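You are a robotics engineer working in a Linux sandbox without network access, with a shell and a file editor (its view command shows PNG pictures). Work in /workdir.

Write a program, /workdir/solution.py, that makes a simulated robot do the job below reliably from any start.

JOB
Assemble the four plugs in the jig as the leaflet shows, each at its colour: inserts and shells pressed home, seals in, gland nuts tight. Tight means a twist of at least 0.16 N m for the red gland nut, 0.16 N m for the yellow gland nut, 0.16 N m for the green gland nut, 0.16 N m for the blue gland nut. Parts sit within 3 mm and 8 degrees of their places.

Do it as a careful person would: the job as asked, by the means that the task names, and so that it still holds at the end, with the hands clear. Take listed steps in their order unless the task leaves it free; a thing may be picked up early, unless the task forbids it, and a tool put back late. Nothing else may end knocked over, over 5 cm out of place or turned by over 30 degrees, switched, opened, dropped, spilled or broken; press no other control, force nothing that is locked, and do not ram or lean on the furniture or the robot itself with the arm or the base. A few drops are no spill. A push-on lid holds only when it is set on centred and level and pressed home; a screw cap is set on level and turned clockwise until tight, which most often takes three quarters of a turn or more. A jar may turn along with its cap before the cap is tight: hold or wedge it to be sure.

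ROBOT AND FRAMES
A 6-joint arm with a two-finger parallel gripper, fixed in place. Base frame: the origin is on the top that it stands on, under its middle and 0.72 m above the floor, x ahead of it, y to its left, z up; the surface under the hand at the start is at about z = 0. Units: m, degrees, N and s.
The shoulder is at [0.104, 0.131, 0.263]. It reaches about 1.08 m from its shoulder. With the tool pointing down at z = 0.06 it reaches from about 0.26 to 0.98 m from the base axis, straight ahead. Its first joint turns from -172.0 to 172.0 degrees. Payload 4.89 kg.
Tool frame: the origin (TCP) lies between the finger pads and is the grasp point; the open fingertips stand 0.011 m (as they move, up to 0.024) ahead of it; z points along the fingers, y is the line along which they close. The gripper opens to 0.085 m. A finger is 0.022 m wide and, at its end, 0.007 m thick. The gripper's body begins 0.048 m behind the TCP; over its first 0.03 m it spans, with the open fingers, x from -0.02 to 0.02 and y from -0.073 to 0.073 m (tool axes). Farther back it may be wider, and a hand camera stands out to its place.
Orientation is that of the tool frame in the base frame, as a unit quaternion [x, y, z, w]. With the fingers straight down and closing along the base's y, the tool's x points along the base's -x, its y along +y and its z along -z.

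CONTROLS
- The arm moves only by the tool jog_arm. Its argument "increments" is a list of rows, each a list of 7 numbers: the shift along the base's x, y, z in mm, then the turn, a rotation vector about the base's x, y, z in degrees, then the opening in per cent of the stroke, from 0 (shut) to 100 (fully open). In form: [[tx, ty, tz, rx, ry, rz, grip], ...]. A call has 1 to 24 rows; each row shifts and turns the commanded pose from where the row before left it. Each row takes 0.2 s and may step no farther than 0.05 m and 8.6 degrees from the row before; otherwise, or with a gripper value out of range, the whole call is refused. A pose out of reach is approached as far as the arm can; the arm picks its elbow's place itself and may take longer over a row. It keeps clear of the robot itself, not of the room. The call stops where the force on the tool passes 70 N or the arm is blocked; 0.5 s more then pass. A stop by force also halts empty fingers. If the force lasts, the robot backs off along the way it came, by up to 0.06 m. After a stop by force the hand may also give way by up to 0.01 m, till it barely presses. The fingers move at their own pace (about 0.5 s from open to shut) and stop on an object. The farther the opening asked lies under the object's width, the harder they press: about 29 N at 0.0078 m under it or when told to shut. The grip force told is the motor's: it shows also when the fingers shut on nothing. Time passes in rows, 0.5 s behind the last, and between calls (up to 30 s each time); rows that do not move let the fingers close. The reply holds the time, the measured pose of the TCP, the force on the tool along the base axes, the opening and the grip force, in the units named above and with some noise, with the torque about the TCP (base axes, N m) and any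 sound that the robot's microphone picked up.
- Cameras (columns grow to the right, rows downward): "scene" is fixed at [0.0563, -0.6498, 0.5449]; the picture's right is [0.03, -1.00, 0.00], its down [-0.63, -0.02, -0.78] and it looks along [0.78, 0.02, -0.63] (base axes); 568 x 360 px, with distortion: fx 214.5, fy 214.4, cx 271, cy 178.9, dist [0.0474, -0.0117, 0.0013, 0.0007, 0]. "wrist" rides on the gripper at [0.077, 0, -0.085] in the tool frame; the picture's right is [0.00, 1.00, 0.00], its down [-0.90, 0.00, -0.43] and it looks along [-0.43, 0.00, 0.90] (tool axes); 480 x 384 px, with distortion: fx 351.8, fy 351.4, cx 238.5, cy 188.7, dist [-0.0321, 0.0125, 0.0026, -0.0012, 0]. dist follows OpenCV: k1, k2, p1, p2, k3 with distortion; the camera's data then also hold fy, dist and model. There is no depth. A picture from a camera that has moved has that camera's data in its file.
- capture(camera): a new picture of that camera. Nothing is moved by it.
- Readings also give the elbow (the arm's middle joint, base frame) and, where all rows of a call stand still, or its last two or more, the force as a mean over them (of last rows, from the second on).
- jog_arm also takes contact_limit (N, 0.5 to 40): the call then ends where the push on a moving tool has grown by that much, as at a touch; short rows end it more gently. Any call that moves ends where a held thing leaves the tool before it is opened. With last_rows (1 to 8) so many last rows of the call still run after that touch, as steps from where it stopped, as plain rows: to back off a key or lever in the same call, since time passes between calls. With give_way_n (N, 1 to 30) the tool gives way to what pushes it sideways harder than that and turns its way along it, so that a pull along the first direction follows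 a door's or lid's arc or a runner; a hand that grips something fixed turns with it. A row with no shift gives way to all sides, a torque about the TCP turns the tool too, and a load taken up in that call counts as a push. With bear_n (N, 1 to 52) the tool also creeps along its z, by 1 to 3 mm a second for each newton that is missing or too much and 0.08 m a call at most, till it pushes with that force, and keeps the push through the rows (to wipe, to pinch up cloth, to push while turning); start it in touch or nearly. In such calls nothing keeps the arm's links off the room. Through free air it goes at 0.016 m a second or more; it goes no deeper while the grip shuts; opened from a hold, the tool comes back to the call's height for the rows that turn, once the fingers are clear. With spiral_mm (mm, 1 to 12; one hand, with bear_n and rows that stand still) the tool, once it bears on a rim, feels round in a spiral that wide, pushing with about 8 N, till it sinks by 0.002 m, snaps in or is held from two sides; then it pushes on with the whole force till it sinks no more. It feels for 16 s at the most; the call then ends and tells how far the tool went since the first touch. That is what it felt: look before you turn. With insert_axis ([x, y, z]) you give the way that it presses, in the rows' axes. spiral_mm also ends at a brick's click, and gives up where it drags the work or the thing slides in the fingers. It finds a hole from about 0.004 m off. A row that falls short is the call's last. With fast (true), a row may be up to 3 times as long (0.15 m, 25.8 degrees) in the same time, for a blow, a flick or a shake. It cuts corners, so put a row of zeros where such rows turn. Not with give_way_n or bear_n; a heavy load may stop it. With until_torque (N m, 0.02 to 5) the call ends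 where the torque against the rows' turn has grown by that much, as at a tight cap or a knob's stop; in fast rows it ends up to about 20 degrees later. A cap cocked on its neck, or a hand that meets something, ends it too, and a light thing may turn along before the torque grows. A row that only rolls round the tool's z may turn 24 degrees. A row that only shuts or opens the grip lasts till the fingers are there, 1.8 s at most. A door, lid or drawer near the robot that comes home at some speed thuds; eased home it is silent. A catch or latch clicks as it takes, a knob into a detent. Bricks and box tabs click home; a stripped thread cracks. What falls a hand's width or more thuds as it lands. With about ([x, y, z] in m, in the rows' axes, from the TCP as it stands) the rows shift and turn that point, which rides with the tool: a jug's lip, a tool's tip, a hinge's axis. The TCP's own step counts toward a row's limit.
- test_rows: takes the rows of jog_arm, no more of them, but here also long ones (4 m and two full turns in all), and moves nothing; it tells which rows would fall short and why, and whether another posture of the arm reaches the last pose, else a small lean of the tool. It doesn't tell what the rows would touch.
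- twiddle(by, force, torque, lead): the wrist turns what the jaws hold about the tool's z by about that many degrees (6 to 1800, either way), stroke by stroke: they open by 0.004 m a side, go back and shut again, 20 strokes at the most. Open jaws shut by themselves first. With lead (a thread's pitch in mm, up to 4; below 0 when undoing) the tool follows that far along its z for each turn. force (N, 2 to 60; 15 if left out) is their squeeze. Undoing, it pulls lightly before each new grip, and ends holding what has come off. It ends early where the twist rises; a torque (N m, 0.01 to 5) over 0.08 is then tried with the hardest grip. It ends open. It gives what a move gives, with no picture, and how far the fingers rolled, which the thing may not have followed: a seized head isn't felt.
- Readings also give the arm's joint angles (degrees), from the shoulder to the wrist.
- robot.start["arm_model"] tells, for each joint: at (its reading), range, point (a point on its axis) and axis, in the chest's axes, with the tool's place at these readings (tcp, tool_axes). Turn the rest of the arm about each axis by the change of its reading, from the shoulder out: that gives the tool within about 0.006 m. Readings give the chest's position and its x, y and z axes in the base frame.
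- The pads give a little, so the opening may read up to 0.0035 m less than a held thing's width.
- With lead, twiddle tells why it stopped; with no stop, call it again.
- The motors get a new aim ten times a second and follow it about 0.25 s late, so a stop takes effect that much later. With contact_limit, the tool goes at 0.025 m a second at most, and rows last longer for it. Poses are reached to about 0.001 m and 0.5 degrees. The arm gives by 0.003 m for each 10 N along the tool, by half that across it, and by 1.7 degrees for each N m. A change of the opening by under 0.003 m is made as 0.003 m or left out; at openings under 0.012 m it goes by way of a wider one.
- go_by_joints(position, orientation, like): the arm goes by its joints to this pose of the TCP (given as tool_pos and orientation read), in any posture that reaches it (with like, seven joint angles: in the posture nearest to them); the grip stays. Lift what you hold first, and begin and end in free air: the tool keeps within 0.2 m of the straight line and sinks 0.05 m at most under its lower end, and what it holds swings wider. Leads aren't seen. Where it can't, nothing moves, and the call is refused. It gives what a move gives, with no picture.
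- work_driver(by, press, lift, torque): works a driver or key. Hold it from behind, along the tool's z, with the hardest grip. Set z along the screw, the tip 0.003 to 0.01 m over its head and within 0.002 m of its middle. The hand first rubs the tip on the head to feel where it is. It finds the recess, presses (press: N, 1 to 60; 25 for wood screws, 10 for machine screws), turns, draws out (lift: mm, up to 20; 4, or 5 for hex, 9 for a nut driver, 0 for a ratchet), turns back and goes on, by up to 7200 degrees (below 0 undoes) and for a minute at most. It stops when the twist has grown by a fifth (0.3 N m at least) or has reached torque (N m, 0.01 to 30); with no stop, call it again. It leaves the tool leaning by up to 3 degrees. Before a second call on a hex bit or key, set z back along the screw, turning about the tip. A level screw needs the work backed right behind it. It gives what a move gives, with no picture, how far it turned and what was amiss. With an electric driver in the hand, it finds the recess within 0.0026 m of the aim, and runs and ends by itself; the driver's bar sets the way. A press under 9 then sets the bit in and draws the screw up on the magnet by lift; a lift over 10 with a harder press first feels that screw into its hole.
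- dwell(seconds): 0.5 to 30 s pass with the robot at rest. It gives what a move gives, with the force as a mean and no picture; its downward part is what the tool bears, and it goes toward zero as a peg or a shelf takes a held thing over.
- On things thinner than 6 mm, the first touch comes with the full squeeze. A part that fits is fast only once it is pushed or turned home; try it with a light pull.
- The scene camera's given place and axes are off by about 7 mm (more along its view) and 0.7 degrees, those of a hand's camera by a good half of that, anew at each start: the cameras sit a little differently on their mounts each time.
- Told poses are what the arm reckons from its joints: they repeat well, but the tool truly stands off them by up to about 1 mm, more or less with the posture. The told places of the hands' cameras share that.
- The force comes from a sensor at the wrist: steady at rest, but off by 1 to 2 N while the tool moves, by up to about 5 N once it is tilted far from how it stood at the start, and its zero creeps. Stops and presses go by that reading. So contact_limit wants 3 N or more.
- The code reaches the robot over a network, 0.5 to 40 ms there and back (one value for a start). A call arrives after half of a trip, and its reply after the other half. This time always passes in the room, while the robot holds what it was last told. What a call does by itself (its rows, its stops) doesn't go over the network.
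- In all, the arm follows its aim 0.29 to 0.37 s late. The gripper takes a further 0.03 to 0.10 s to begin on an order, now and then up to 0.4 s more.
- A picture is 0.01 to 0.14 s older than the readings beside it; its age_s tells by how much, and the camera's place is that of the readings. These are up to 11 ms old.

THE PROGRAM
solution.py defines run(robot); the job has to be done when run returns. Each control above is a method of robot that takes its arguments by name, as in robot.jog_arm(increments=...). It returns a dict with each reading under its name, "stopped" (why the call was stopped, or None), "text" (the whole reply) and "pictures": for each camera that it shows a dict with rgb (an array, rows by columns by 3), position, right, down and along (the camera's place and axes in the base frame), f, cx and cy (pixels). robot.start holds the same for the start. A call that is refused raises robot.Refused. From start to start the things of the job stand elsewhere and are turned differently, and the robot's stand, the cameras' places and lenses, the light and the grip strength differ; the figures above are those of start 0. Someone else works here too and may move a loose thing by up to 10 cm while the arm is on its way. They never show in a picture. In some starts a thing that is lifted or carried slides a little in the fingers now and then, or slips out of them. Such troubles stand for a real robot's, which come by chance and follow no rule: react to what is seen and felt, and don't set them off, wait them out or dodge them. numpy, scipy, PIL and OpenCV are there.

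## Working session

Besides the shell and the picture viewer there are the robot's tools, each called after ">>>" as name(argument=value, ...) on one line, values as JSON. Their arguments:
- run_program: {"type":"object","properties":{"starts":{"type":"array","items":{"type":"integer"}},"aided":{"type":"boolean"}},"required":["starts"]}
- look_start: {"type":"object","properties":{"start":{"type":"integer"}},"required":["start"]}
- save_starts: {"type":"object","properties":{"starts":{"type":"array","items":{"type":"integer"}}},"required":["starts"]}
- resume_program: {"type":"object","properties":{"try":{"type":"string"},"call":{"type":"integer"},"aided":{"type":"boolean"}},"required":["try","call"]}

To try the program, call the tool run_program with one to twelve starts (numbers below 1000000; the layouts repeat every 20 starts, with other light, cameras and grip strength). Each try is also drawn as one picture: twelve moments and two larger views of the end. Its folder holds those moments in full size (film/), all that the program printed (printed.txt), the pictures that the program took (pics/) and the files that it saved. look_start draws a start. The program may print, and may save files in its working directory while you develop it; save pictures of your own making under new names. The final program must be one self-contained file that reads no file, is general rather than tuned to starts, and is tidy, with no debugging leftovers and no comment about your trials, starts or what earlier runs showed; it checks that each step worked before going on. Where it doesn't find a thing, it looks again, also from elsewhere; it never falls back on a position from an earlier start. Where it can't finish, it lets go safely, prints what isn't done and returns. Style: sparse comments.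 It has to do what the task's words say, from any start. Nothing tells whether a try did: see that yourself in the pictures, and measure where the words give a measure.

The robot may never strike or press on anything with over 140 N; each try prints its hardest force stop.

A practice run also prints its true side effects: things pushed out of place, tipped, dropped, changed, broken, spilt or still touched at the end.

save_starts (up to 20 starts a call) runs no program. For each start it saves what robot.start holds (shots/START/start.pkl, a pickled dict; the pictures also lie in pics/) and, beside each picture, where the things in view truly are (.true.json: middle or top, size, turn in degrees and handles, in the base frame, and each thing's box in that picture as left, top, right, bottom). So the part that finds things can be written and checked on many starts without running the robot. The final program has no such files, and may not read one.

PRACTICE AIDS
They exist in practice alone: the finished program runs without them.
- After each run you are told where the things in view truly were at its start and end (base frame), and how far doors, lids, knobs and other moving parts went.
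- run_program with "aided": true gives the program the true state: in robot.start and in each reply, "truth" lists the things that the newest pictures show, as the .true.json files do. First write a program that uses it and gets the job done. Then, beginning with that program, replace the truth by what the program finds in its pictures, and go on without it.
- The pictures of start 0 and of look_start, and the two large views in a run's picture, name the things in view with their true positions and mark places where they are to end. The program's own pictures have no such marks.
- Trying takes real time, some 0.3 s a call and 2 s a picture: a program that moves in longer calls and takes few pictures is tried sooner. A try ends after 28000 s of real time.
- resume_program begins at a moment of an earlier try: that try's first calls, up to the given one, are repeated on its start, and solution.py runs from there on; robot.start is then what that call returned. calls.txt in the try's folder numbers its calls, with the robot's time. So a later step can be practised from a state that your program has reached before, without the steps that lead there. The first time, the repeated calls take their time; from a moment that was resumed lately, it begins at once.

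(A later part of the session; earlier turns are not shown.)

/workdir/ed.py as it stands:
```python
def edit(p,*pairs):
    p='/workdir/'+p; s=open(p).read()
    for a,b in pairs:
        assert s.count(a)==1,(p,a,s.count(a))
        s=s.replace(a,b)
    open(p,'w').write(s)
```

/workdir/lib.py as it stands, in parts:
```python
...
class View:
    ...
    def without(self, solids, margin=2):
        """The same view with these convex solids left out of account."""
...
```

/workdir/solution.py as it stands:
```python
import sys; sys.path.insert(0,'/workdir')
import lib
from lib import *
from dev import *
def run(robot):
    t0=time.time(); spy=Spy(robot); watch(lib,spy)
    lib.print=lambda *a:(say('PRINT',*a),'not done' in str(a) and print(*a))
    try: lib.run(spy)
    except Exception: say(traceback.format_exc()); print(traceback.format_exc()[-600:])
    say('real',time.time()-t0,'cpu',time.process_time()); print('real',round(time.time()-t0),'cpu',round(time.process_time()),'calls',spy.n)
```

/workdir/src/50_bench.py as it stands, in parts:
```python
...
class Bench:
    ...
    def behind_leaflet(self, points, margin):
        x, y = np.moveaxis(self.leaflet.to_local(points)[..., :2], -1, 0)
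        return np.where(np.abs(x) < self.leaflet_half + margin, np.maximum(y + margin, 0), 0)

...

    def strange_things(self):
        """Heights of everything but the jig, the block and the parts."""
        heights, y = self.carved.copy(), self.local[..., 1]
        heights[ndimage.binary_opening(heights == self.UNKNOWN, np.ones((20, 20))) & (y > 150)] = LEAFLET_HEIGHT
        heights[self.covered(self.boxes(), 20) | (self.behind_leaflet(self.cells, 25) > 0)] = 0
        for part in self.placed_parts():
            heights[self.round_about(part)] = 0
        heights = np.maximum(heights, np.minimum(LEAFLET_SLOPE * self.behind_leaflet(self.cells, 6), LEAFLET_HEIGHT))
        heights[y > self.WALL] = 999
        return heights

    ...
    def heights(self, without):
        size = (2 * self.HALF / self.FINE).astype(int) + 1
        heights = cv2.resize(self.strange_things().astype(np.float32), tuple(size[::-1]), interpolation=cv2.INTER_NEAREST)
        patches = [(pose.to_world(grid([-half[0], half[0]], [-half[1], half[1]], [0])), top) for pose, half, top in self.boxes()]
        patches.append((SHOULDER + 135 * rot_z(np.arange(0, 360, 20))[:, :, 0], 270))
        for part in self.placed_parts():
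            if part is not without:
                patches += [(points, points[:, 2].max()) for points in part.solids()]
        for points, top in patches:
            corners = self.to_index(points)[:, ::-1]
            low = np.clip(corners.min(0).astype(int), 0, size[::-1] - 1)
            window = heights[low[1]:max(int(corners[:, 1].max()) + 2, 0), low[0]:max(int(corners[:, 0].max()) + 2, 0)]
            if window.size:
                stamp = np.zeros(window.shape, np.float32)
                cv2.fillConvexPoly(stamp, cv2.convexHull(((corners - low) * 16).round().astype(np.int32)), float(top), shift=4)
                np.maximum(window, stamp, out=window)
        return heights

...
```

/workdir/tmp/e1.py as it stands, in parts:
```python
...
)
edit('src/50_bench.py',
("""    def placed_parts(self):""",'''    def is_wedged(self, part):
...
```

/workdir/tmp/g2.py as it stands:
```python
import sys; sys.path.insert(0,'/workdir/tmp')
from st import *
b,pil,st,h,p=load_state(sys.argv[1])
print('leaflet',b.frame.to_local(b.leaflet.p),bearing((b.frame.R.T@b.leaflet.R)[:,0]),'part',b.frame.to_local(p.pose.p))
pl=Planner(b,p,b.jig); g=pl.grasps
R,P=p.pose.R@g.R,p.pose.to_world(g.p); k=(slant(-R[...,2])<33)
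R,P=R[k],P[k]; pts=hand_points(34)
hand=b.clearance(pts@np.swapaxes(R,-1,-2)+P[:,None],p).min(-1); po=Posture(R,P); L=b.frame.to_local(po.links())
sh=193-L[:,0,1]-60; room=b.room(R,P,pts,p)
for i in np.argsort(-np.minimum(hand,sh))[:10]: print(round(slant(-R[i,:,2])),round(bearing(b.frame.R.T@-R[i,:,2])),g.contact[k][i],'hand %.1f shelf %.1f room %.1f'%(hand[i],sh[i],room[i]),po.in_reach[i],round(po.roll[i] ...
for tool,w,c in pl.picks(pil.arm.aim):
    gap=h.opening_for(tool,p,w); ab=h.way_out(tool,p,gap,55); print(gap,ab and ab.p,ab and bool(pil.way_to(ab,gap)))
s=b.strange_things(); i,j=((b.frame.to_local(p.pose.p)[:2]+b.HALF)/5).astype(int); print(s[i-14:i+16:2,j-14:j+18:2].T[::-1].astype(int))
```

```bash
cd /workdir; grep -n "strange_things" src/*.py; PYTHONPATH=. python3 - <<'E'
from ed import edit
edit('src/50_bench.py',
('def strange_things(self):','def strange_things(self, leaflet_margin):'),
('self.behind_leaflet(self.cells, 6)','self.behind_leaflet(self.cells, leaflet_margin)'),
('''        heights = cv2.resize(self.strange_things().astype(np.float32), tuple(size[::-1]), interpolation=cv2.INTER_NEAREST)
''','''        # For a part that has proved hard to get at, the hand may go closer to the leaflet.
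        heights = self.strange_things(np.interp(without.tries if without else 0, (1, 3), (10, 2)))
        heights = cv2.resize(heights.astype(np.float32), tuple(size[::-1]), interpolation=cv2.INTER_NEAREST)
'''))
E
./build.sh; sed -i 's/b.strange_things()/b.strange_things(6)/; s/^pl=Planner/p.tries=int(sys.argv[2]); pl=Planner/' tmp/g2.py; for t in 1 2 3; do python3 tmp/g2.py runs/043_start1082/state_751.pkl $t | grep -v "^ \?\[" | sed -n '2,3p;12,$p'; done; grep -n "tries" src/40_parts.py; grep -v "^[0-9]" runs/043_start1014/log.txt | grep -A40 "install insert red" | cut -c1-150 | head -75
```

```text
src/50_bench.py:96:    def strange_things(self):
src/50_bench.py:112:        heights = cv2.resize(self.strange_things().astype(np.float32), tuple(size[::-1]), interpolation=cv2.INTER_NEAREST)
15 -180 [-6.  -0.  18.7] hand 4.4 shelf 3.9 room 3.9 True 43 2.263167193511448
10 -118 [-6.  -0.  18.7] hand -0.6 shelf 22.2 room -0.6 True -24 inf
35.507682616110046 [ 459.8 -285.4   80. ] True
15 -164 [-6.  -0.  18.7] hand 5.4 shelf 5.7 room 5.4 True 26 1.6415654572998324
15 -180 [-6.  -0.  18.7] hand 4.4 shelf 3.9 room 3.9 True 43 2.263167193511448
38.55 [ 456.9 -285.8   79.7] True
34.05 [ 454.8 -291.5   80.6] True
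15 -164 [-6.  -0.  18.7] hand 10.6 shelf 5.7 room 5.7 True 26 1.496045289313063
15 -164 [ 0.   0.  19.7] hand 5.6 shelf 8.6 room 5.6 True 26 1.2373987906331658
39.05 [ 458.4 -291.2   79.7] True
36.55 [ 453.8 -293.    80.4] True
33.8 [ 462.6 -285.8   80.2] True
100:        self.pose, self.station, self.tries = None, None, 0
>> install insert red call 54
>> move_on red insert red call 54
>> locate red insert call 54
!! locate the red insert is not where it was
== located red insert None 
!! move_on the red insert is not where it was
!! install the red insert is not where it was
PRINT Trouble: the red insert is not where it was.
>> recover call 60
>> install insert red call 62
>> take call 62
== stock red insert <376.3 -365.7 16.5 tilt 104.1 x@76>
>> move_on red insert red call 86
>> locate red insert call 86
== located red insert <376.3 -365.4 17.6 tilt 104.4 x@74> err [-0.7 -0.4 -0.4] true tilt 106
>> reach red insert . call 92
== dumped 92
>> nudge red insert call 92
!! move_on there was no room to take the red insert
!! install there was no room to take the red insert
PRINT Trouble: there was no room to take the red insert.
>> recover call 98
>> install insert yellow call 100
>> move_on yellow insert yellow call 100
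>> locate yellow insert call 100
== located yellow insert <187.1 -284.4 26.8 tilt 1.0 x@86> err [-0.9 -0.4 -0.2] true tilt 0 dyaw 0.6
>> reach yellow insert . call 107
<< reach <184.5 -283.4 56.2 tilt 169.0 x@-19>
>> has_moved yellow insert . call 111
== hover yellow insert 0.67 err [-0.9 -0.4 -0.2] true tilt 0 dyaw 0.6
<< has_moved False
>> pick yellow insert <184.5 -283.4 56.2 tilt 169.0 x@-19> call 111
>> carry . call 114
>> check_hold call 114
== in hand [ 8.8  0.3 28.5] lean -10.3 0.74 err [-0.9 -0.5  0.3] true tilt 0 dyaw -1.8
<< check_hold 1.09
>> check_hold call 118
== in hand [ 8.8  0.4 28.7] lean -10.6 0.71 err [-1.  -0.3 -0.5] true tilt 1 dyaw -1.0
<< check_hold 0.36
<< carry (<259.4 -532.8 30.1 tilt 0.0 x@90>, True)
>> fit <259.4 -532.8 30.1 tilt 0.0 x@90> call 119
>> feed . 59.91 call 124
<< feed True
>> push . 26 call 126
>> let_go 34.00 call 130
<< move_on True
>> install insert green call 132
>> move_on green insert green call 132
>> locate green insert call 132
== located green insert <247.6 -355.8 26.5 tilt 0.3 x@85> err [-0.4  0.2 -0.5] true tilt 0 dyaw -0.0
--
>> install insert red call 212
>> move_on red insert red call 212
>> locate red insert call 212
== located red insert <373.5 -328.3 17.6 tilt 103.1 x@23> err [-0.5 -0.3 -0.4] true tilt 105
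>> reach red insert . call 219
== dumped 219
>> nudge red insert call 219
!! move_on there was no room to take the red insert
!! install there was no room to take the red insert
PRINT Trouble: there was no room to take the red insert.
>> recover call 225
>> install insert red call 227
>> move_on red insert red call 227
>> locate red insert call 227
== located red insert <378.8 -333.1 17.8 tilt 105.9 x@-92> err [-0.2 -0.1 -0.2] true tilt 106
>> reach red insert . call 234
== dumped 234
>> nudge red insert call 234
!! move_on there was no room to take the red insert
!! install there was no room to take the red insert
PRINT Trouble: there was no room to take the red insert.
>> recover call 240
>> install insert red call 242
>> move_on red insert red call 242
```

```bash
cd /workdir; ls -d runs/02[1-8]*12; for r in 024 028; do echo "=== $r"; cat runs/${r}_start12/solution.py | head -60; cat runs/${r}_start12/printed.txt | cut -c1-170 | head -24; done; sed -n 1,60p src/40_parts.py | grep -n "INSERT\|Shape(" 
```

```text
runs/021_start12
runs/022_start12
runs/023_start12
runs/024_start12
runs/027_start12
runs/028_start12
=== 024
import sys; sys.path.insert(0,'/workdir')
from lib import *
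from dev import *
def run(robot):
    spy=Spy(robot); m=pickle.load(open('/workdir/runs/020_start12/meta2.pkl','rb'))
    st=dict(robot.start); st['pictures']=spy.capture(camera='wrist')['pictures']; spy.start=st
    arm=Arm(spy); arm.asked_gap=22
    def truth(tag):
        r=spy.capture(camera='wrist'); t=[t for t in r['truth'] if t['name']=='yellow pin insert'][0]
        cv2.imwrite(f'e_{spy.n:03d}.jpg',r['pictures']['wrist']['rgb'][:,:,::-1])
        print(tag,np.array(t['centre'])*1000,t['yaw'],t['tilt'],'load',arm.load,'T',arm.reply['wrist_torque'],'gap',round(arm.gap,1)); return t
    arm.line(arm.aim.shifted([40,-20,0.5]),8)
    arm.set_gap(46); arm.lift(50,10)
    t=truth('dragged')
    c=np.array(t['centre'])*1000; yaw=t['yaw']%180
    R0=rot_z(yaw+180)@TOOL_DOWN
    rim=c-0.6*UP; d=rim[2]-24
    contact=np.array([3,0,fingertip(37)-d])
    tool=Pose(R0,rim-R0@contact)
    arm.follow(swing(arm.aim,tool.shifted(35*UP))); arm.anchor()
    arm.line(tool.shifted(2*UP),10,contact_limit=5); arm.line(tool.shifted(-4*UP),2,contact_limit=3)
    print('touch at',arm.pose.p[2]-tool.p[2],arm.load)
    arm.line(Pose(R0,arm.pose.p+0.8*UP))
    arm.set_gap(20); truth('gripped'); print(arm.reply['grasp_force'])
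    corner=np.array([-11,0,fingertip(37)]); z0=arm.aim.to_world(corner)[2]; xy=arm.aim.to_world(contact)
    for th in range(5,46,5):
        R=R0@rot_y(th); p=xy-R@contact; p[2]=z0-(R@corner)[2]
        arm.follow([Pose(R,p)])
        if th%10==5: truth(f'th {th}')
    arm.set_gap(46); arm.lift(40,10); arm.follow(swing(arm.aim,Pose(R0,arm.aim.p+15*UP)))
    t=truth('after'); c=np.array(t['centre'])*1000
    arm.set_gap(0); touch=c+(22+fingertip(0))*UP
    arm.line(Pose(R0,touch+10*UP)); arm.lift(-14,2,contact_limit=3); z=arm.pose.p[2]; L=[]
    for k in range(16):
        arm.lift(-0.8); L.append((round(arm.pose.p[2]-z,1),arm.load[2]))
        if arm.load[2]>40: break
    print([(float(a),float(b)) for a,b in L]); truth('pushed')
dragged [ 248. -222.   28.] 94.0 0 load [-0.1 -0.7  0.9 -0.1] T [0.03, -0.07, -0.07] gap 46.7
touch at -1.1017969161823231 [ 0.   0.3  1.3 -0. ]
gripped [ 247. -222.   28.] 94.0 0 load [-0.3  1.4  5.7 -0. ] T [0.04, 0.08, -0.02] gap 36.7
30.7
th 5 [ 247. -223.   28.] 94.0 0 load [ 0.4 -0.2  1.1  0. ] T [-0.32, 0.06, 0.0] gap 36.7
th 15 [ 247. -221.   28.] 93.0 0 load [ 1.1 -3.1  2.1 -0. ] T [0.05, 0.12, -0.02] gap 30.8
th 25 [ 247. -220.   28.] 93.0 0 load [ 0.7 -1.8  8.4  0. ] T [-0.1, 0.11, 0.01] gap 30.8
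th 35 [ 247. -219.   28.] 93.0 0 load [ 1.  -3.6  8.8  0. ] T [-0.25, 0.1, 0.02] gap 30.8
th 45 [ 247. -218.   28.] 93.0 0 load [ 1.3 -4.2  5.8  0.1] T [-0.31, 0.11, 0.11] gap 30.8
after [ 247. -218.   28.] 93.0 0 load [-0.3  0.1 -0.3 -0. ] T [0.0, -0.06, -0.01] gap 45.6
[(-0.1, 3.4), (-0.1, 4.1), (-0.2, 7.7), (-0.2, 9.7), (-0.3, 15.1), (-0.3, 16.6), (-0.4, 17.7), (-0.5, 21.7), (-0.5, 24.4), (-0.5, 24.7), (-0.7, 28.4), (-0.8, 31.0), (-0.8
pushed [ 247. -218.   27.] 93.0 0 load [-2.2  5.2 41.4 -0. ] T [0.22, -0.07, -0.04] gap 0.0
=== 028
import sys; sys.path.insert(0,'/workdir')
from lib import *
from dev import *
def run(robot):
    spy=Spy(robot)
    st=dict(robot.start); st['pictures']=spy.capture(camera='wrist')['pictures']; spy.start=st
    arm=Arm(spy); arm.asked_gap=22
    def state(tag):
        arm.note(spy.dwell(seconds=1))
        print(tag,'z',round(arm.pose.p[2],1),arm.load,arm.reply['wrist_torque'],round(arm.gap,1))
    start=arm.aim; state('start'); c=np.array([208.2,-202.4,15.])
    arm.lift(3,2); c+=3*UP
    for i in range(7):
        arm.lift(3,2); c+=3*UP; a=arm.aim; state('up')
        def about(axis,deg): R=turn(axis,deg); return Pose(R@a.R,c+R@(a.p-c))
        for i in range(2): arm.follow([about([-0.07,1,0],s) for s in(3.5,-3.5)*11]+[a])
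        state('rocked')
    spy.capture(camera='wrist'); spy.capture(camera='scene')
start z 57.9 [ 0.3 -0.7  1.2 -0. ] [0.03, 0.01, -0.04] 30.8
up z 64.8 [-0.3 -0.8 -0.7 -0.1] [0.01, -0.1, -0.1] 30.8
rocked z 63.6 [-0.3  0.   0.  -0.1] [-0.07, -0.13, -0.06] 30.8
up z 66.3 [ 0.  -1.  -1.1 -0.1] [0.05, -0.09, -0.08] 30.8
rocked z 67.1 [ 0.4 -0.7 -0.4 -0. ] [-0.03, -0.06, -0.04] 30.8
up z 69.3 [-0.2 -0.7 -1.2 -0.1] [0.06, -0.09, -0.05] 30.8
rocked z 69.7 [ 0.5 -1.1 -0.7 -0.1] [0.05, -0.06, -0.05] 30.8
up z 72.5 [ 0.1 -0.5 -0.9 -0. ] [0.02, -0.08, -0.03] 30.8
rocked z 72.4 [ 0.4 -1.   0.  -0.1] [0.04, -0.1, -0.05] 30.8
up z 75.4 [-0.5 -0.4 -0.6 -0.1] [0.08, -0.08, -0.06] 30.8
rocked z 75.4 [ 0.6 -0.6 -0.9 -0. ] [0.02, -0.08, -0.03] 30.5
up z 78.4 [-0.5 -0.6 -0.5 -0.1] [0.1, -0.09, -0.07] 30.5
rocked z 78.6 [ 0.5 -0.8 -0.5 -0.1] [0.01, -0.11, -0.05] 30.5
up z 81.1 [ 0.  -0.8 -0.9 -0. ] [0.15, -0.01, -0.04] 30.5
rocked z 81.9 [ 0.  -0.7 -0.4 -0. ] [0.07, -0.12, -0.04] 30.5
```

```bash
cd /workdir; grep "^\[(" runs/024_start12/printed.txt; cat runs/023_start12/printed.txt | cut -c1-150; grep -h "located yellow insert" runs/0[23]*_start{12,32}/log.txt | head -5; sed -n '/^INSERT/,/^BLOCK/p' src/40_parts.py; ls runs/024_start12/*.jpg
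```

```text
[(-0.1, 3.4), (-0.1, 4.1), (-0.2, 7.7), (-0.2, 9.7), (-0.3, 15.1), (-0.3, 16.6), (-0.4, 17.7), (-0.5, 21.7), (-0.5, 24.4), (-0.5, 24.7), (-0.7, 28.4), (-0.8, 31.0), (-0.8, 30.2), (-0.9, 35.0), (-1.0, 37.2), (-1.3, 41.4)]
start [ 208. -202.   28.] 94.0 0 load [-0.3 -1.   0.7 -0.1] T [0.08, -0.1, -0.08] gap 46.7
a,d 6.379404034631123 1.5
touch at -1.5718540232666598
gripped [ 208. -202.   28.] 93.0 1 load [ 0.4 -0.4  1.6 -0.1] T [0.0, 0.01, -0.05] gap 36.7
th 25 [ 207. -202.   28.] 93.0 1 load [ 0.6 -0.7  2.9 -0. ] T [-0.11, 0.0, -0.03] gap 36.7
th 35 [ 207. -202.   28.] 93.0 1 load [ 0.4 -1.8  3.3 -0.1] T [-0.12, 0.0, -0.1] gap 36.5
th 45 [ 207. -201.   28.] 93.0 1 load [ 0.4 -2.8  3.5 -0.1] T [-0.09, -0.12, -0.15] gap 35.9
th 55 [ 206. -201.   28.] 93.0 1 load [ 1.  -3.4  7.3 -0.2] T [-0.19, -0.22, -0.17] gap 35.9
after [ 206. -201.   28.] 93.0 1 load [ 0.1 -0.5  0.9 -0. ] T [0.02, -0.02, -0.02] gap 46.4
a,d 6.379404034631123 1.5
touch at -1.5718540232666598
gripped [ 206. -201.   28.] 93.0 1 load [ 0.3 -0.8  3.5 -0. ] T [0.08, -0.09, -0.04] gap 36.7
th 25 [ 206. -201.   28.] 92.0 1 load [ 0.1 -0.6  2.2 -0.1] T [0.0, -0.07, -0.07] gap 36.7
th 35 [ 205. -201.   28.] 92.0 1 load [ 1.2 -1.   3.5 -0.1] T [-0.09, -0.05, -0.1] gap 36.5
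th 45 [ 205. -201.   28.] 92.0 1 load [ 1.4 -1.7  3.7 -0.1] T [-0.18, -0.03, -0.08] gap 36.5
th 55 [ 205. -200.   28.] 92.0 1 load [ 0.5 -2.   5.6 -0.2] T [-0.21, -0.23, -0.16] gap 36.5
after [ 205. -200.   28.] 92.0 1 load [-0.2 -0.5  0.9 -0. ] T [0.01, -0.06, -0.04] gap 45.9
a,d 6.379404034631123 1.5
touch at -1.4718540232666584
gripped [ 205. -200.   28.] 91.0 1 load [-0.1  0.   1.  -0. ] T [-0.04, -0.06, -0.03] gap 36.7
th 25 [ 205. -200.   28.] 91.0 1 load [ 0.2 -1.2  2.5 -0. ] T [-0.02, -0.05, -0.02] gap 36.7
th 35 [ 205. -200.   28.] 91.0 1 load [ 0.8 -1.1  2.6 -0.1] T [-0.02, -0.03, -0.08] gap 36.5
th 45 [ 205. -200.   28.] 90.0 1 load [ 0.3 -1.4  3.2 -0.1] T [-0.15, -0.05, -0.11] gap 36.5
th 55 [ 205. -200.   28.] 90.0 1 load [ 0.9 -3.2  3.1 -0.2] T [-0.17, -0.12, -0.18] gap 36.5
after [ 205. -199.   28.] 90.0 1 load [-0.1 -0.2  0.6 -0. ] T [0.0, -0.06, -0.03] gap 46.4
a,d 6.379404034631123 1.5
touch at -1.371854023266657
gripped [ 205. -199.   28.] 90.0 1 load [-0.1 -0.6  1.4 -0. ] T [0.05, -0.07, -0.03] gap 36.7
th 25 [ 205. -199.   28.] 89.0 0 load [0.9 0.1 2.4 0. ] T [-0.05, -0.01, 0.01] gap 36.7
th 35 [ 204. -199.   28.] 89.0 0 load [ 0.7 -0.3  3.6 -0.1] T [-0.11, -0.06, -0.05] gap 36.5
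th 45 [ 204. -199.   28.] 89.0 0 load [ 0.5 -1.6  3.2 -0.1] T [-0.16, -0.07, -0.1] gap 36.5
th 55 [ 204. -199.   29.] 89.0 0 load [ 0.6 -3.   3.5 -0.2] T [-0.22, -0.18, -0.16] gap 36.5
after [ 204. -199.   28.] 89.0 0 load [ 0.3 -0.8  0.5 -0. ] T [0.07, 0.02, -0.01] gap 45.9
== located yellow insert <208.1 -202.9 28.0 tilt 0.7 x@94> err [ 0.1 -0.9  0. ] true tilt 0 dyaw 0.1
== located yellow insert <190.1 -263.8 28.4 tilt 3.4 x@96> err [ 0.1 -0.8  0.4] true tilt 3 dyaw -0.4
== located yellow insert <100.5 -510.8 27.1 tilt 0.8 x@90> err [ 0.5 -0.8  0.1] true tilt 1 dyaw -0.6
== located yellow insert <238.4 -490.2 67.0 tilt 20.7 x@-168> err [ 0.4 -0.2  0. ] true tilt 21
== located yellow insert <100.7 -370.1 27.2 tilt 0.6 x@118> err [-0.3 -1.1  0.2] true tilt 0 dyaw -0.7
INSERT = Shape("insert", Lathe([(0, -2.6), (18.4, -2.6), (18.5, 1.3), (15.5, 1.3), (15.5, 11.9), (0, 11.9)]), [
    *(Lathe([(0, -22), (1, -22), (1.9, -20), (1.9, -2.6), (0, -2.6)], x) for x in (-PIN_X, PIN_X)),
    *(Box((x, 0, 16), (2.9, 3.95, 4.05)) for x in (-PIN_X, PIN_X)),
    *(Lathe([(0, 20), (2.15, 20), (2.15, 21.8), (0, 21.8)], x) for x in (-PIN_X, PIN_X)),
    Box((0, 0, 16.3), (0.75, 3.75, 4.4))])
SHELL = Shape("shell", Lathe([(16, -21.7), (18.45, -21.7), (18.7, -18), (18.7, 4.7), (17.7, 7.9), (12, 12), (10.1, 14.2),
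                              (9.7, 21.7), (6.9, 21.7), (6.9, 8), (16, 2)]))
NUT = Shape("gland nut", Lathe([(10, -10.6), (13.5, -10.6), (13.9, -7), (13.9, 7), (13, 11), (4.7, 11), (4.7, 8.3), (10, 8.3)]))
SEAL = Shape("seal", Lathe([(3.6, -8.6), (6.25, -8.6), (6.55, -6.5), (6.55, 6.5), (6.25, 8.6), (3.6, 8.6)]))
BLOCK = Shape("block", Box((0, 0, 0), (BLOCK_HALF, BLOCK_HALF, BLOCK_HEIGHT / 2)))
runs/024_start12/e_005.jpg
runs/024_start12/e_012.jpg
runs/024_start12/e_014.jpg
runs/024_start12/e_017.jpg
runs/024_start12/e_020.jpg
runs/024_start12/e_023.jpg
runs/024_start12/e_026.jpg
runs/024_start12/e_030.jpg
runs/024_start12/e_050.jpg
```

```bash
cd /workdir; cat build.sh; ./build.sh final; wc -l solution.py src/*.py; python -c "import ast;ast.parse(open('solution.py').read())"; ls runs | tail -5
```

```text
#!/bin/bash
# concatenates the sources; with no argument into lib.py (for offline work), with "final" into solution.py
cd /workdir
cat src/*.py > lib.py
if [ "$1" = final ]; then cp lib.py solution.py; fi
  1911 solution.py
   103 src/10_head.py
   114 src/15_hand.py
    98 src/20_view.py
    99 src/30_jig.py
   114 src/40_parts.py
   235 src/45_fit.py
   161 src/50_bench.py
   202 src/60_arm.py
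   104 src/70_stock.py
   122 src/75_grasp.py
   360 src/80_handling.py
   199 src/90_job.py
  3822 total
043_start103
043_start1031
043_start1041
043_start1047
043_start1082
```

```bash
cd /workdir; cat src/10_head.py src/15_hand.py src/20_view.py src/30_jig.py
```

```text
"""Assembles four plugs in their jig: inserts, shells, seals, gland nuts. Lengths are in mm."""
import contextlib
import copy
import itertools
import re

import cv2
import numpy as np
from scipy import ndimage
from scipy.optimize import least_squares
from scipy.spatial.transform import Rotation

COLOURS = ("red", "yellow", "green", "blue")
UP = np.array([0.0, 0.0, 1.0])
TOOL_DOWN = np.diag([-1.0, 1.0, -1.0])

JIG_HALF = (148.0, 35.5)
JIG_HEIGHT = 26.0
STATIONS = (-111.0, -37.0, 37.0, 111.0)
PATCH_Y, PATCH_HALF = -29.4, (17.0, 5.5)
PIN_X = 9.5
BLOCK_HALF, BLOCK_HEIGHT = 62.0, 24.0
LEAFLET_HALF, LEAFLET_HEIGHT, LEAFLET_SLOPE = 210.0, 275.0, 2.0


class Trouble(Exception):
    """A step did not work out."""


def turn(axis, degrees):
    """Rotation matrices about an axis; broadcasts over the angles."""
    axis = np.asarray(axis, float)
    vec = np.radians(np.asarray(degrees, float))[..., None] * axis / np.linalg.norm(axis, axis=-1, keepdims=True)
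    return Rotation.from_rotvec(vec.reshape(-1, 3)).as_matrix().reshape(vec.shape[:-1] + (3, 3))


def rot_z(degrees):
    return turn(UP, degrees)


def rot_y(degrees):
    return turn([0, 1, 0], degrees)


def from_rotvec(degrees):
    return Rotation.from_rotvec(degrees, degrees=True).as_matrix()


def to_rotvec(R):
    return Rotation.from_matrix(R).as_rotvec(degrees=True)


def unit(v):
    return v / np.maximum(np.linalg.norm(v, axis=-1, keepdims=True), 1e-9)


def wrap(degrees, period=360.0):
    return (degrees + period / 2) % period - period / 2


def bearing(v):
    return np.degrees(np.arctan2(v[..., 1], v[..., 0]))


def slant(v):
    """Angle between a direction and the vertical."""
    return np.degrees(np.arccos(np.clip(v[..., 2], -1, 1)))


def ramp(x, zero, one):
    return np.clip((x - zero) / (one - zero), 0, 1)


def first(item):
    return item[0]


def grid(*axes):
    return np.stack(np.meshgrid(*axes, indexing="ij"), -1).reshape(-1, len(axes)).astype(float)


class Pose:
    def __init__(self, R, p):
        self.R, self.p = np.asarray(R, float), np.asarray(p, float)

    def __matmul__(self, other):
        return Pose(self.R @ other.R, self.R @ other.p + self.p)

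    def inverse(self):
        return Pose(self.R.T, -self.R.T @ self.p)

    def to_world(self, points):
        return np.asarray(points, float) @ self.R.T + self.p

    def to_local(self, points):
        return (np.asarray(points, float) - self.p) @ self.R

    def shifted(self, by):
        return Pose(self.R, self.p + by)

    @property
    def axis(self):
        return self.R[:, 2]


# ---------------------------------------------------------------- the robot's build

SHOULDER = np.array([60.0, 0.0, 263.0])
UPPER_ARM, FOREARM, SIDE_STEP, WRIST_LINK, HAND_LENGTH = 425.0, 392.0, 133.0, 100.0, 242.0
PLATE_CENTRE, PLATE_HALF = np.array([0.0, -30.0, 87.0]), np.array([153.0, 187.0, 19.0])
# The first joint's limit at the camera mast, by the slope of the upper arm.
MAST_SLOPES, MAST_HEADINGS = (30, 50, 64, 72, 78, 88, 98, 108, 120), (-127, -115, -107.5, -107.5, -113, -113, -105.5, -105.5, -112)
MAX_ROLL = 170.0
FULL_GAP = 85.0


def from_plate(points):
    """Distance from the plate that carries the arm and overhangs the bench."""
    return np.linalg.norm(np.maximum(np.abs(points - PLATE_CENTRE) - PLATE_HALF, 0), axis=-1)


def fingertip(gap):
    """How far the fingertips stand ahead of the TCP."""
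    return np.sqrt(57.15 ** 2 - ((gap - 11) / 2) ** 2) - 32.85


def finger_sections(gap):
    """Cross-sections of one finger from its tip back: (z, half width, inner y, outer y)."""
    tip, inner = fingertip(gap), gap / 2
    return np.array([(tip, 11, inner, inner + 7.5), (tip - 12, 11, inner, inner + 7.5),
                     (tip - 15, 11, inner, inner + 11.5), (tip - 34, 13.5, inner, inner + 16),
                     (tip - 42, 15, inner, inner + 29), (-48, 20, 0.7 * inner, max(inner + 32, 58)),
                     (-72, 20, 0.7 * inner, max(inner + 32, 64))])


def finger_outline(gap):
    z, half, inner, outer = finger_sections(gap).T
    return np.array([[np.c_[sx * half, sy * y, z] for sx, y in ((-1, inner), (1, inner), (1, outer), (-1, outer))]
                     for sy in (-1, 1)]).transpose(0, 2, 1, 3)


def hand_points(gap):
    """Points on the fingers, the gripper's body and its camera, in the tool frame."""
    sections = finger_sections(gap)
    points = []
    for back in (0, 6, 12, 16, 25, 34, 42, 52, 64, 78, 90):
        z = sections[0, 0] - back
        half, inner, outer = (np.interp(-z, -sections[:, 0], sections[:, i]) for i in (1, 2, 3))
        across = np.linspace(inner, outer, 2 + int((outer - inner) / 14))
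        points.append(grid(np.linspace(-half, half, 5 if back == 0 else 3), np.r_[across, -across], [z]))
    ring = rot_z(np.arange(0, 360, 30))[:, :, 0] * 42
    points += [ring - z * UP for z in (74, 100, 130, 160, 190)]
    points += [grid([-20, 0, 20], [-14, 0, 14], [-48]), grid([-62, -48], [-25, 0, 25], [-66, -118]),
               grid([62, 84, 106], [-46, -23, 0, 23, 46], [-66, -104])]
    return np.concatenate(points)


class Posture:
    """The arm's joints for one or many tool poses."""

    def __init__(self, R, p):
        z = R[..., 2]
        self.wrist = p - HAND_LENGTH * z
        flat = self.wrist - SHOULDER
        radius = np.hypot(flat[..., 0], flat[..., 1])
        self.heading = bearing(flat) - np.degrees(np.arcsin(np.minimum(SIDE_STEP / radius, 1)))
        frame = rot_z(self.heading)
        ahead, self.left = frame[..., 0], frame[..., 1]
        self.out = unit(np.cross(z, self.left))
        self.roll = np.degrees(np.arctan2((R[..., 1] * self.out).sum(-1), -(R[..., 0] * self.out).sum(-1)))
        self.knuckle = self.wrist - WRIST_LINK * self.out - SIDE_STEP * self.left
        span = self.knuckle - SHOULDER
        length = np.linalg.norm(span, axis=-1)
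        bend = np.arccos(np.clip((UPPER_ARM ** 2 + length ** 2 - FOREARM ** 2) / (2 * UPPER_ARM * length), -1, 1))
        rise = np.arctan2(span[..., 2], (span * ahead).sum(-1)) + bend
        self.elbow = SHOULDER + UPPER_ARM * (np.cos(rise)[..., None] * ahead + np.sin(rise)[..., None] * UP)
        fold = (unit(self.knuckle - self.elbow) * -self.out).sum(-1)
        from_mast = self.heading - np.interp(np.degrees(rise), MAST_SLOPES, MAST_HEADINGS)
        self.strain = ramp(length, 770, 810) + ramp(length, 220, 155) + ramp(radius, 260, 190) + 0.5 * ramp(from_mast, 4, 0)
        self.in_reach = ((length < 810) & (length > 155) & (radius > 190) & (from_mast > 0) & (self.heading < 100)
                         & (np.abs(self.roll) <= MAX_ROLL) & (np.abs((z * self.left).sum(-1)) < 0.83) & (fold < 0.3))

    def links(self):
        """Centres of balls of radius 60 that cover the elbow, the forearm and the wrist."""
        housing = [self.elbow + y * self.left for y in (165, 85)]
        forearm = [self.elbow + t * (self.knuckle - self.elbow) for t in (0, 0.25, 0.5, 0.7, 0.85, 1)]
        return np.stack(housing + forearm + [self.knuckle + y * self.left for y in (65, SIDE_STEP)] + [self.wrist], -2)


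def rolled(z, p, roll):
    """The orientations with this finger direction and this angle of the last joint."""
    out = Posture(np.stack([z, z, z], -1), p).out
    x = (turn(z, roll) @ -out[..., None])[..., 0]
    return np.stack([x, np.cross(z, x), z], -1)


def straight(a, b, step=45.0, step_degrees=8.0):
    spin = to_rotvec(b.R @ a.R.T)
    count = int(max(1, np.ceil(np.linalg.norm(b.p - a.p) / step), np.ceil(np.linalg.norm(spin) / step_degrees)))
    return [Pose(from_rotvec(spin * t) @ a.R, a.p + t * (b.p - a.p)) for t in np.arange(1, count + 1) / count]


def swing(a, b):
    """Poses on an arc round the arm's base, along which the last joint stays in its range; none where it would have to jump."""
    ends = []
    for pose in (a, b):
        flat = pose.p - SHOULDER
        ends.append(np.r_[bearing(flat), np.hypot(*flat[:2]), pose.p[2], pose.axis @ rot_z(bearing(flat)), Posture(pose.R, pose.p).roll])
    for count in range(1, 120):
        v = ends[0] + np.linspace(0, 1, count + 1)[:, None] * (ends[1] - ends[0])
        frames = rot_z(v[:, 0])
        p = frames[:, :, 0] * v[:, 1:2] + v[:, 2:3] * UP + SHOULDER * [1, 1, 0]
        R = rolled(unit((frames @ v[:, 3:6, None])[..., 0]), p, v[:, 6])
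        spins = np.linalg.norm(to_rotvec(R[1:] @ R[:-1].transpose(0, 2, 1)), axis=1)
        if np.linalg.norm(np.diff(p, axis=0), axis=1).max() < 48 and spins.max() < 8.4 and count > abs(v[-1, 6] - v[0, 6]) / 30:
            return [Pose(*pose) for pose in zip(R[1:], p[1:])]
    return []


# ---------------------------------------------------------------- pictures

class View:
    """A picture, the place of its camera, and its colours measured against the bench top's."""

    def __init__(self, picture, camera, bench_tint=None):
        self.camera = camera
        self.rgb = picture["rgb"].astype(np.float32)
        self.K = np.array([[picture["f"], 0, picture["cx"]], [0, picture.get("fy", picture["f"]), picture["cy"]], [0, 0, 1.0]])
        self.dist = np.array(picture.get("dist", np.zeros(5)), float)
        self.height, self.width = self.rgb.shape[:2]
        self.clear = np.ones((self.height, self.width), np.float32)
        logs = np.log(cv2.GaussianBlur(self.rgb, (0, 0), 0.7) + 6)
        tint = logs[..., [0, 2]] - logs[..., [1]]
        if bench_tint is None:
            green = -(tint[..., 0] + 0.35 * tint[..., 1])
            chosen = green > np.percentile(green, 80)
            bench_tint = np.append(np.median(tint[chosen], 0), np.median(logs[chosen, 1]))
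        self.bench_tint = bench_tint
        self.u, self.v = (tint - bench_tint[:2]).astype(np.float32).transpose(2, 0, 1)
        self.light = (logs.max(2) - bench_tint[2]).astype(np.float32)
        self.tone = cv2.GaussianBlur(np.sqrt(self.rgb + 4), (0, 0), 0.5)
        self.maps = {}

    def shade(self, name):
        """How much each pixel looks like a colour, from 0 to 1."""
        if name not in self.maps:
            u, v, light = self.u, self.v, self.light
            rule = {
                "red": lambda: ramp(u, 0.62, 0.85) * ramp(v + 0.25 * u, -0.25, -0.05),
                "yellow": lambda: ramp(v, -0.4, -0.65) * ramp(u, 0.05, 0.15) * ramp(u + 0.15 * v, 0.5, 0.4),
                "green": lambda: ramp(u, -0.17, -0.32) * ramp(v, 0.25, 0.1),
                "blue": lambda: ramp(v, 0.32, 0.52) * ramp(u, 0.1, 0.0),
                "black": lambda: (ramp(cv2.morphologyEx(light, cv2.MORPH_BLACKHAT, np.ones((65, 65))), 0.35, 0.6) * ramp(light, -0.4, -0.65)
                                  * ramp(np.abs(u - 0.1), 0.35, 0.25) * ramp(np.abs(v - 0.15), 0.45, 0.3)),
                "brown": lambda: ramp(u, 0.13, 0.25) * ramp(u, 0.9, 0.7) * ramp(v + 0.5 * u, -0.2, -0.05) * ramp(light, 0.6, 0.3),
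                "bench": lambda: (ramp(np.abs(cv2.GaussianBlur(u + 0.3 * v, (0, 0), 1) + 0.04), 0.115, 0.085)
                                  * ramp(np.abs(v), 0.35, 0.25) * ramp(light, -1.2, -0.9) * (self.rgb.max(2) < 232)),
            }[name]
            self.maps[name] = rule().astype(np.float32)
        return self.maps[name]

    def project(self, points):
        q = self.camera.to_local(points)
        depth = np.maximum(q[..., 2], 1.0)
        x, y = np.clip(q[..., 0] / depth, -1.7, 1.7), np.clip(q[..., 1] / depth, -1.7, 1.7)
        k1, k2, p1, p2, k3 = self.dist
        r = x * x + y * y
        g = 1 + r * (k1 + r * (k2 + r * k3))
        pixels = np.stack([x * g + 2 * p1 * x * y + p2 * (r + 2 * x * x), y * g + p1 * (r + 2 * y * y) + 2 * p2 * x * y], -1)
        return np.where(q[..., 2:] > 1.0, pixels * self.K.diagonal()[:2] + self.K[:2, 2], -1000.0)

    def scale(self, point):
        """Pixels to the mm at a point."""
        return self.K[0, 0] / np.linalg.norm(point - self.camera.p)

    def rays(self, pixels):
        flat = cv2.undistortPoints(np.asarray(pixels, float).reshape(-1, 1, 2), self.K, self.dist).reshape(-1, 2)
        return unit(np.c_[flat, np.ones(len(flat))] @ self.camera.R.T).reshape(np.shape(pixels)[:-1] + (3,))

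    def on_level(self, pixels, z):
        rays = self.rays(pixels)
        return self.camera.p + rays * (z - self.camera.p[2]) / np.minimum(rays[..., 2:], -1e-3)

    def at(self, image, points):
        """The image's values where these points show; zero outside the picture."""
        return sample(image, self.project(points))

    def without(self, solids, margin=2):
        """The same view with these convex solids left out of account."""
        view = copy.copy(self)
        hidden = np.zeros(self.clear.shape, np.uint8)
        for points in solids:
            pixels = self.project(points)
            if (pixels > -1000).all():
                cv2.fillConvexPoly(hidden, cv2.convexHull(pixels.clip(-2000, 2000).round().astype(np.int32)), 1)
        view.clear = self.clear * (1 - cv2.dilate(hidden, np.ones((2 * margin + 1,) * 2)))
        return view


def sample(image, pixels):
    flat = pixels.reshape(-1, 2).astype(np.float32)
    padded = np.resize(flat, (len(flat) // 1024 + 1, 1024, 2))
    values = cv2.remap(image, padded, None, cv2.INTER_LINEAR)
    return values.reshape((-1,) + image.shape[2:])[:len(flat)].reshape(pixels.shape[:-1] + image.shape[2:])


def told_camera(picture):
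    u, _, v = np.linalg.svd(np.array([picture["right"], picture["down"], picture["along"]], float).T)
    return Pose(u @ v, 1000 * np.array(picture["position"]))


def level_grid(centre, half, step, z):
    """Points of a level rectangle, indexed [x, y]."""
    xs, ys = (np.arange(-(h // step), h // step + 1) * step + c for c, h in zip(centre[:2], half))
    return grid(xs, ys, [z]).reshape(len(xs), len(ys), 3)


# ---------------------------------------------------------------- the jig

def spot_jig(view, centre, half, step):
    """Places where a picture shows a brown bar on the bench, with coloured patches on the robot's side; best first."""
    cells = level_grid(centre, (half, half), step, JIG_HEIGHT)
    brown, bench = view.at(view.shade("brown"), cells), view.at(view.shade("bench"), cells)
    brown *= view.at(view.clear, cells)
    patches = view.at(np.max([view.shade(c) for c in COLOURS], 0), cells)
    around = level_grid((0, 0), (200, 200), step, 0)
    best, best_yaw = np.full(brown.shape, -1.0), np.zeros(brown.shape)
    for yaw in np.arange(0, 360, 3.0):
        x, y = (around @ rot_z(yaw)).transpose(2, 0, 1)[:2]
        outside = np.maximum(np.abs(x) - JIG_HALF[0], np.abs(y) - JIG_HALF[1])
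        patch = (np.abs(y - PATCH_Y) < PATCH_HALF[1]) & (np.abs(x[..., None] - STATIONS).min(-1) < PATCH_HALF[0])
        top, ring = (outside < 0) & ~patch, (outside > 4) & (outside < 40)

        def mean(image, where):
            return cv2.filter2D(image, -1, (where / where.sum()).astype(np.float32), borderType=cv2.BORDER_CONSTANT)

        score = mean(brown, top) * np.sqrt(np.maximum(mean(bench, ring), 0)) * (0.7 + 0.5 * mean(patches, patch))
        score *= cells @ rot_z(yaw)[:, 1] > -100
        best_yaw[score > best] = yaw
        best = np.maximum(best, score)
    peaks = np.argwhere((best == ndimage.maximum_filter(best, int(200 / step))) & (best > 0.15))
    found = [(best[i, j], Pose(rot_z(best_yaw[i, j]), cells[i, j])) for i, j in peaks]
    return sorted(found, key=lambda item: -item[0])


HOLES = np.array([(x + side * PIN_X, 0, 0) for x in STATIONS for side in (-1, 1)])
PATCHES = np.array([(x, PATCH_Y, 0) for x in STATIONS])


def jig_marks(view, jig):
    """The pixels of the jig's holes and colour patches, as (index into HOLES + PATCHES, pixel)."""
    red = view.rgb[..., 0] + 4
    dark = ramp(cv2.GaussianBlur(red, (0, 0), 0.8) / cv2.medianBlur(red.clip(0, 255).astype(np.uint8), 19), 0.85, 0.55)
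    dark = (dark * view.clear).astype(np.float32)
    shifts = grid(np.arange(-14, 15), np.arange(-14, 15), [0])
    tries = [(view.at(dark, jig.to_world(HOLES @ rot_z(yaw).T + shifts[:, None])).sum(1), yaw) for yaw in np.arange(-4, 4.1, 0.5)]
    score, yaw = max(tries, key=lambda item: item[0].max())
    if score.max() < 3:
        return []
    jig = jig @ Pose(rot_z(yaw), shifts[score.argmax()])
    marks = []
    for index, mark in enumerate(np.r_[HOLES, PATCHES]):
        is_hole = index < len(HOLES)
        around = level_grid((0, 0), (5.5, 5.5) if is_hole else (22, 8), 0.25, 0)
        for _ in range(4):
            cells = jig.to_world(mark + around)
            if view.at(view.clear, cells).min() < 0.99:
                break
            colours = view.at(view.rgb, cells)
            if is_hole:
                radius = np.linalg.norm(around, axis=-1)
                weight = ramp(colours[..., 0] / max(np.median(colours[radius > 4, 0]), 1), 0.85, 0.6) * (radius < 4.5)
            else:
                board = np.median(np.r_[colours[:8, 20:], colours[-8:, 20:]], (0, 1))
                paint = np.median(colours[50:-50, 24:-24], (0, 1)) - board
                weight = ramp((colours - board) @ paint / max(paint @ paint, 100), 0.3, 0.7) * (around[..., 1] > -6.5)
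            area = weight.sum() / 16
            if not (8 < area < 40 if is_hole else 300 < area < 450):
                break
            mark = mark + (weight[..., None] * around).sum((0, 1)) / weight.sum()
        else:
            marks.append((index, view.project(jig.to_world(mark))))
    return marks


def calibrate(views, jig, mount):
    """The jig's pose and the camera's true mount that together explain the marks in all views."""
    marks = [jig_marks(view, jig) for view in views]
    if sum(len(found) >= 6 for found in marks) < 4:
        raise Trouble("the jig's holes were not seen from enough sides")

    def unpack(x):
        return jig @ Pose(rot_z(x[3]), x[:3]), mount @ Pose(from_rotvec(x[7:10]), x[4:7])

    def misfit(x):
        new_jig, new_mount = unpack(x)
        places = new_jig.to_world(np.r_[HOLES, PATCHES + [0, x[10], 0]])
        errors = [[(new_jig.p[2] - JIG_HEIGHT) / 3], x[4:7] / 30, x[7:10] / 3, [x[10] / 3]]
        for view, found in zip(views, marks):
            view.camera = view.tool @ new_mount
            errors += [view.project(places[index]) - pixel for index, pixel in found]
        return np.concatenate(errors)

    result = least_squares(misfit, np.zeros(11), loss="soft_l1", f_scale=0.3)
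    if np.median(np.abs(misfit(result.x))) > 0.6:
        raise Trouble("the views of the jig do not agree")
    return unpack(result.x)


def station_colours(views, jig):
    spots = jig.to_world(PATCHES[:, None] + grid(np.arange(-12, 13, 4), [-2, 0, 2], [0]))
    votes = sum(np.array([view.at(view.shade(colour) * view.clear, spots).mean(1) for colour in COLOURS]) for view in views)
    order = max(itertools.permutations(range(4)), key=lambda p: votes[range(4), p].sum())
    return dict(zip(COLOURS, order))
```

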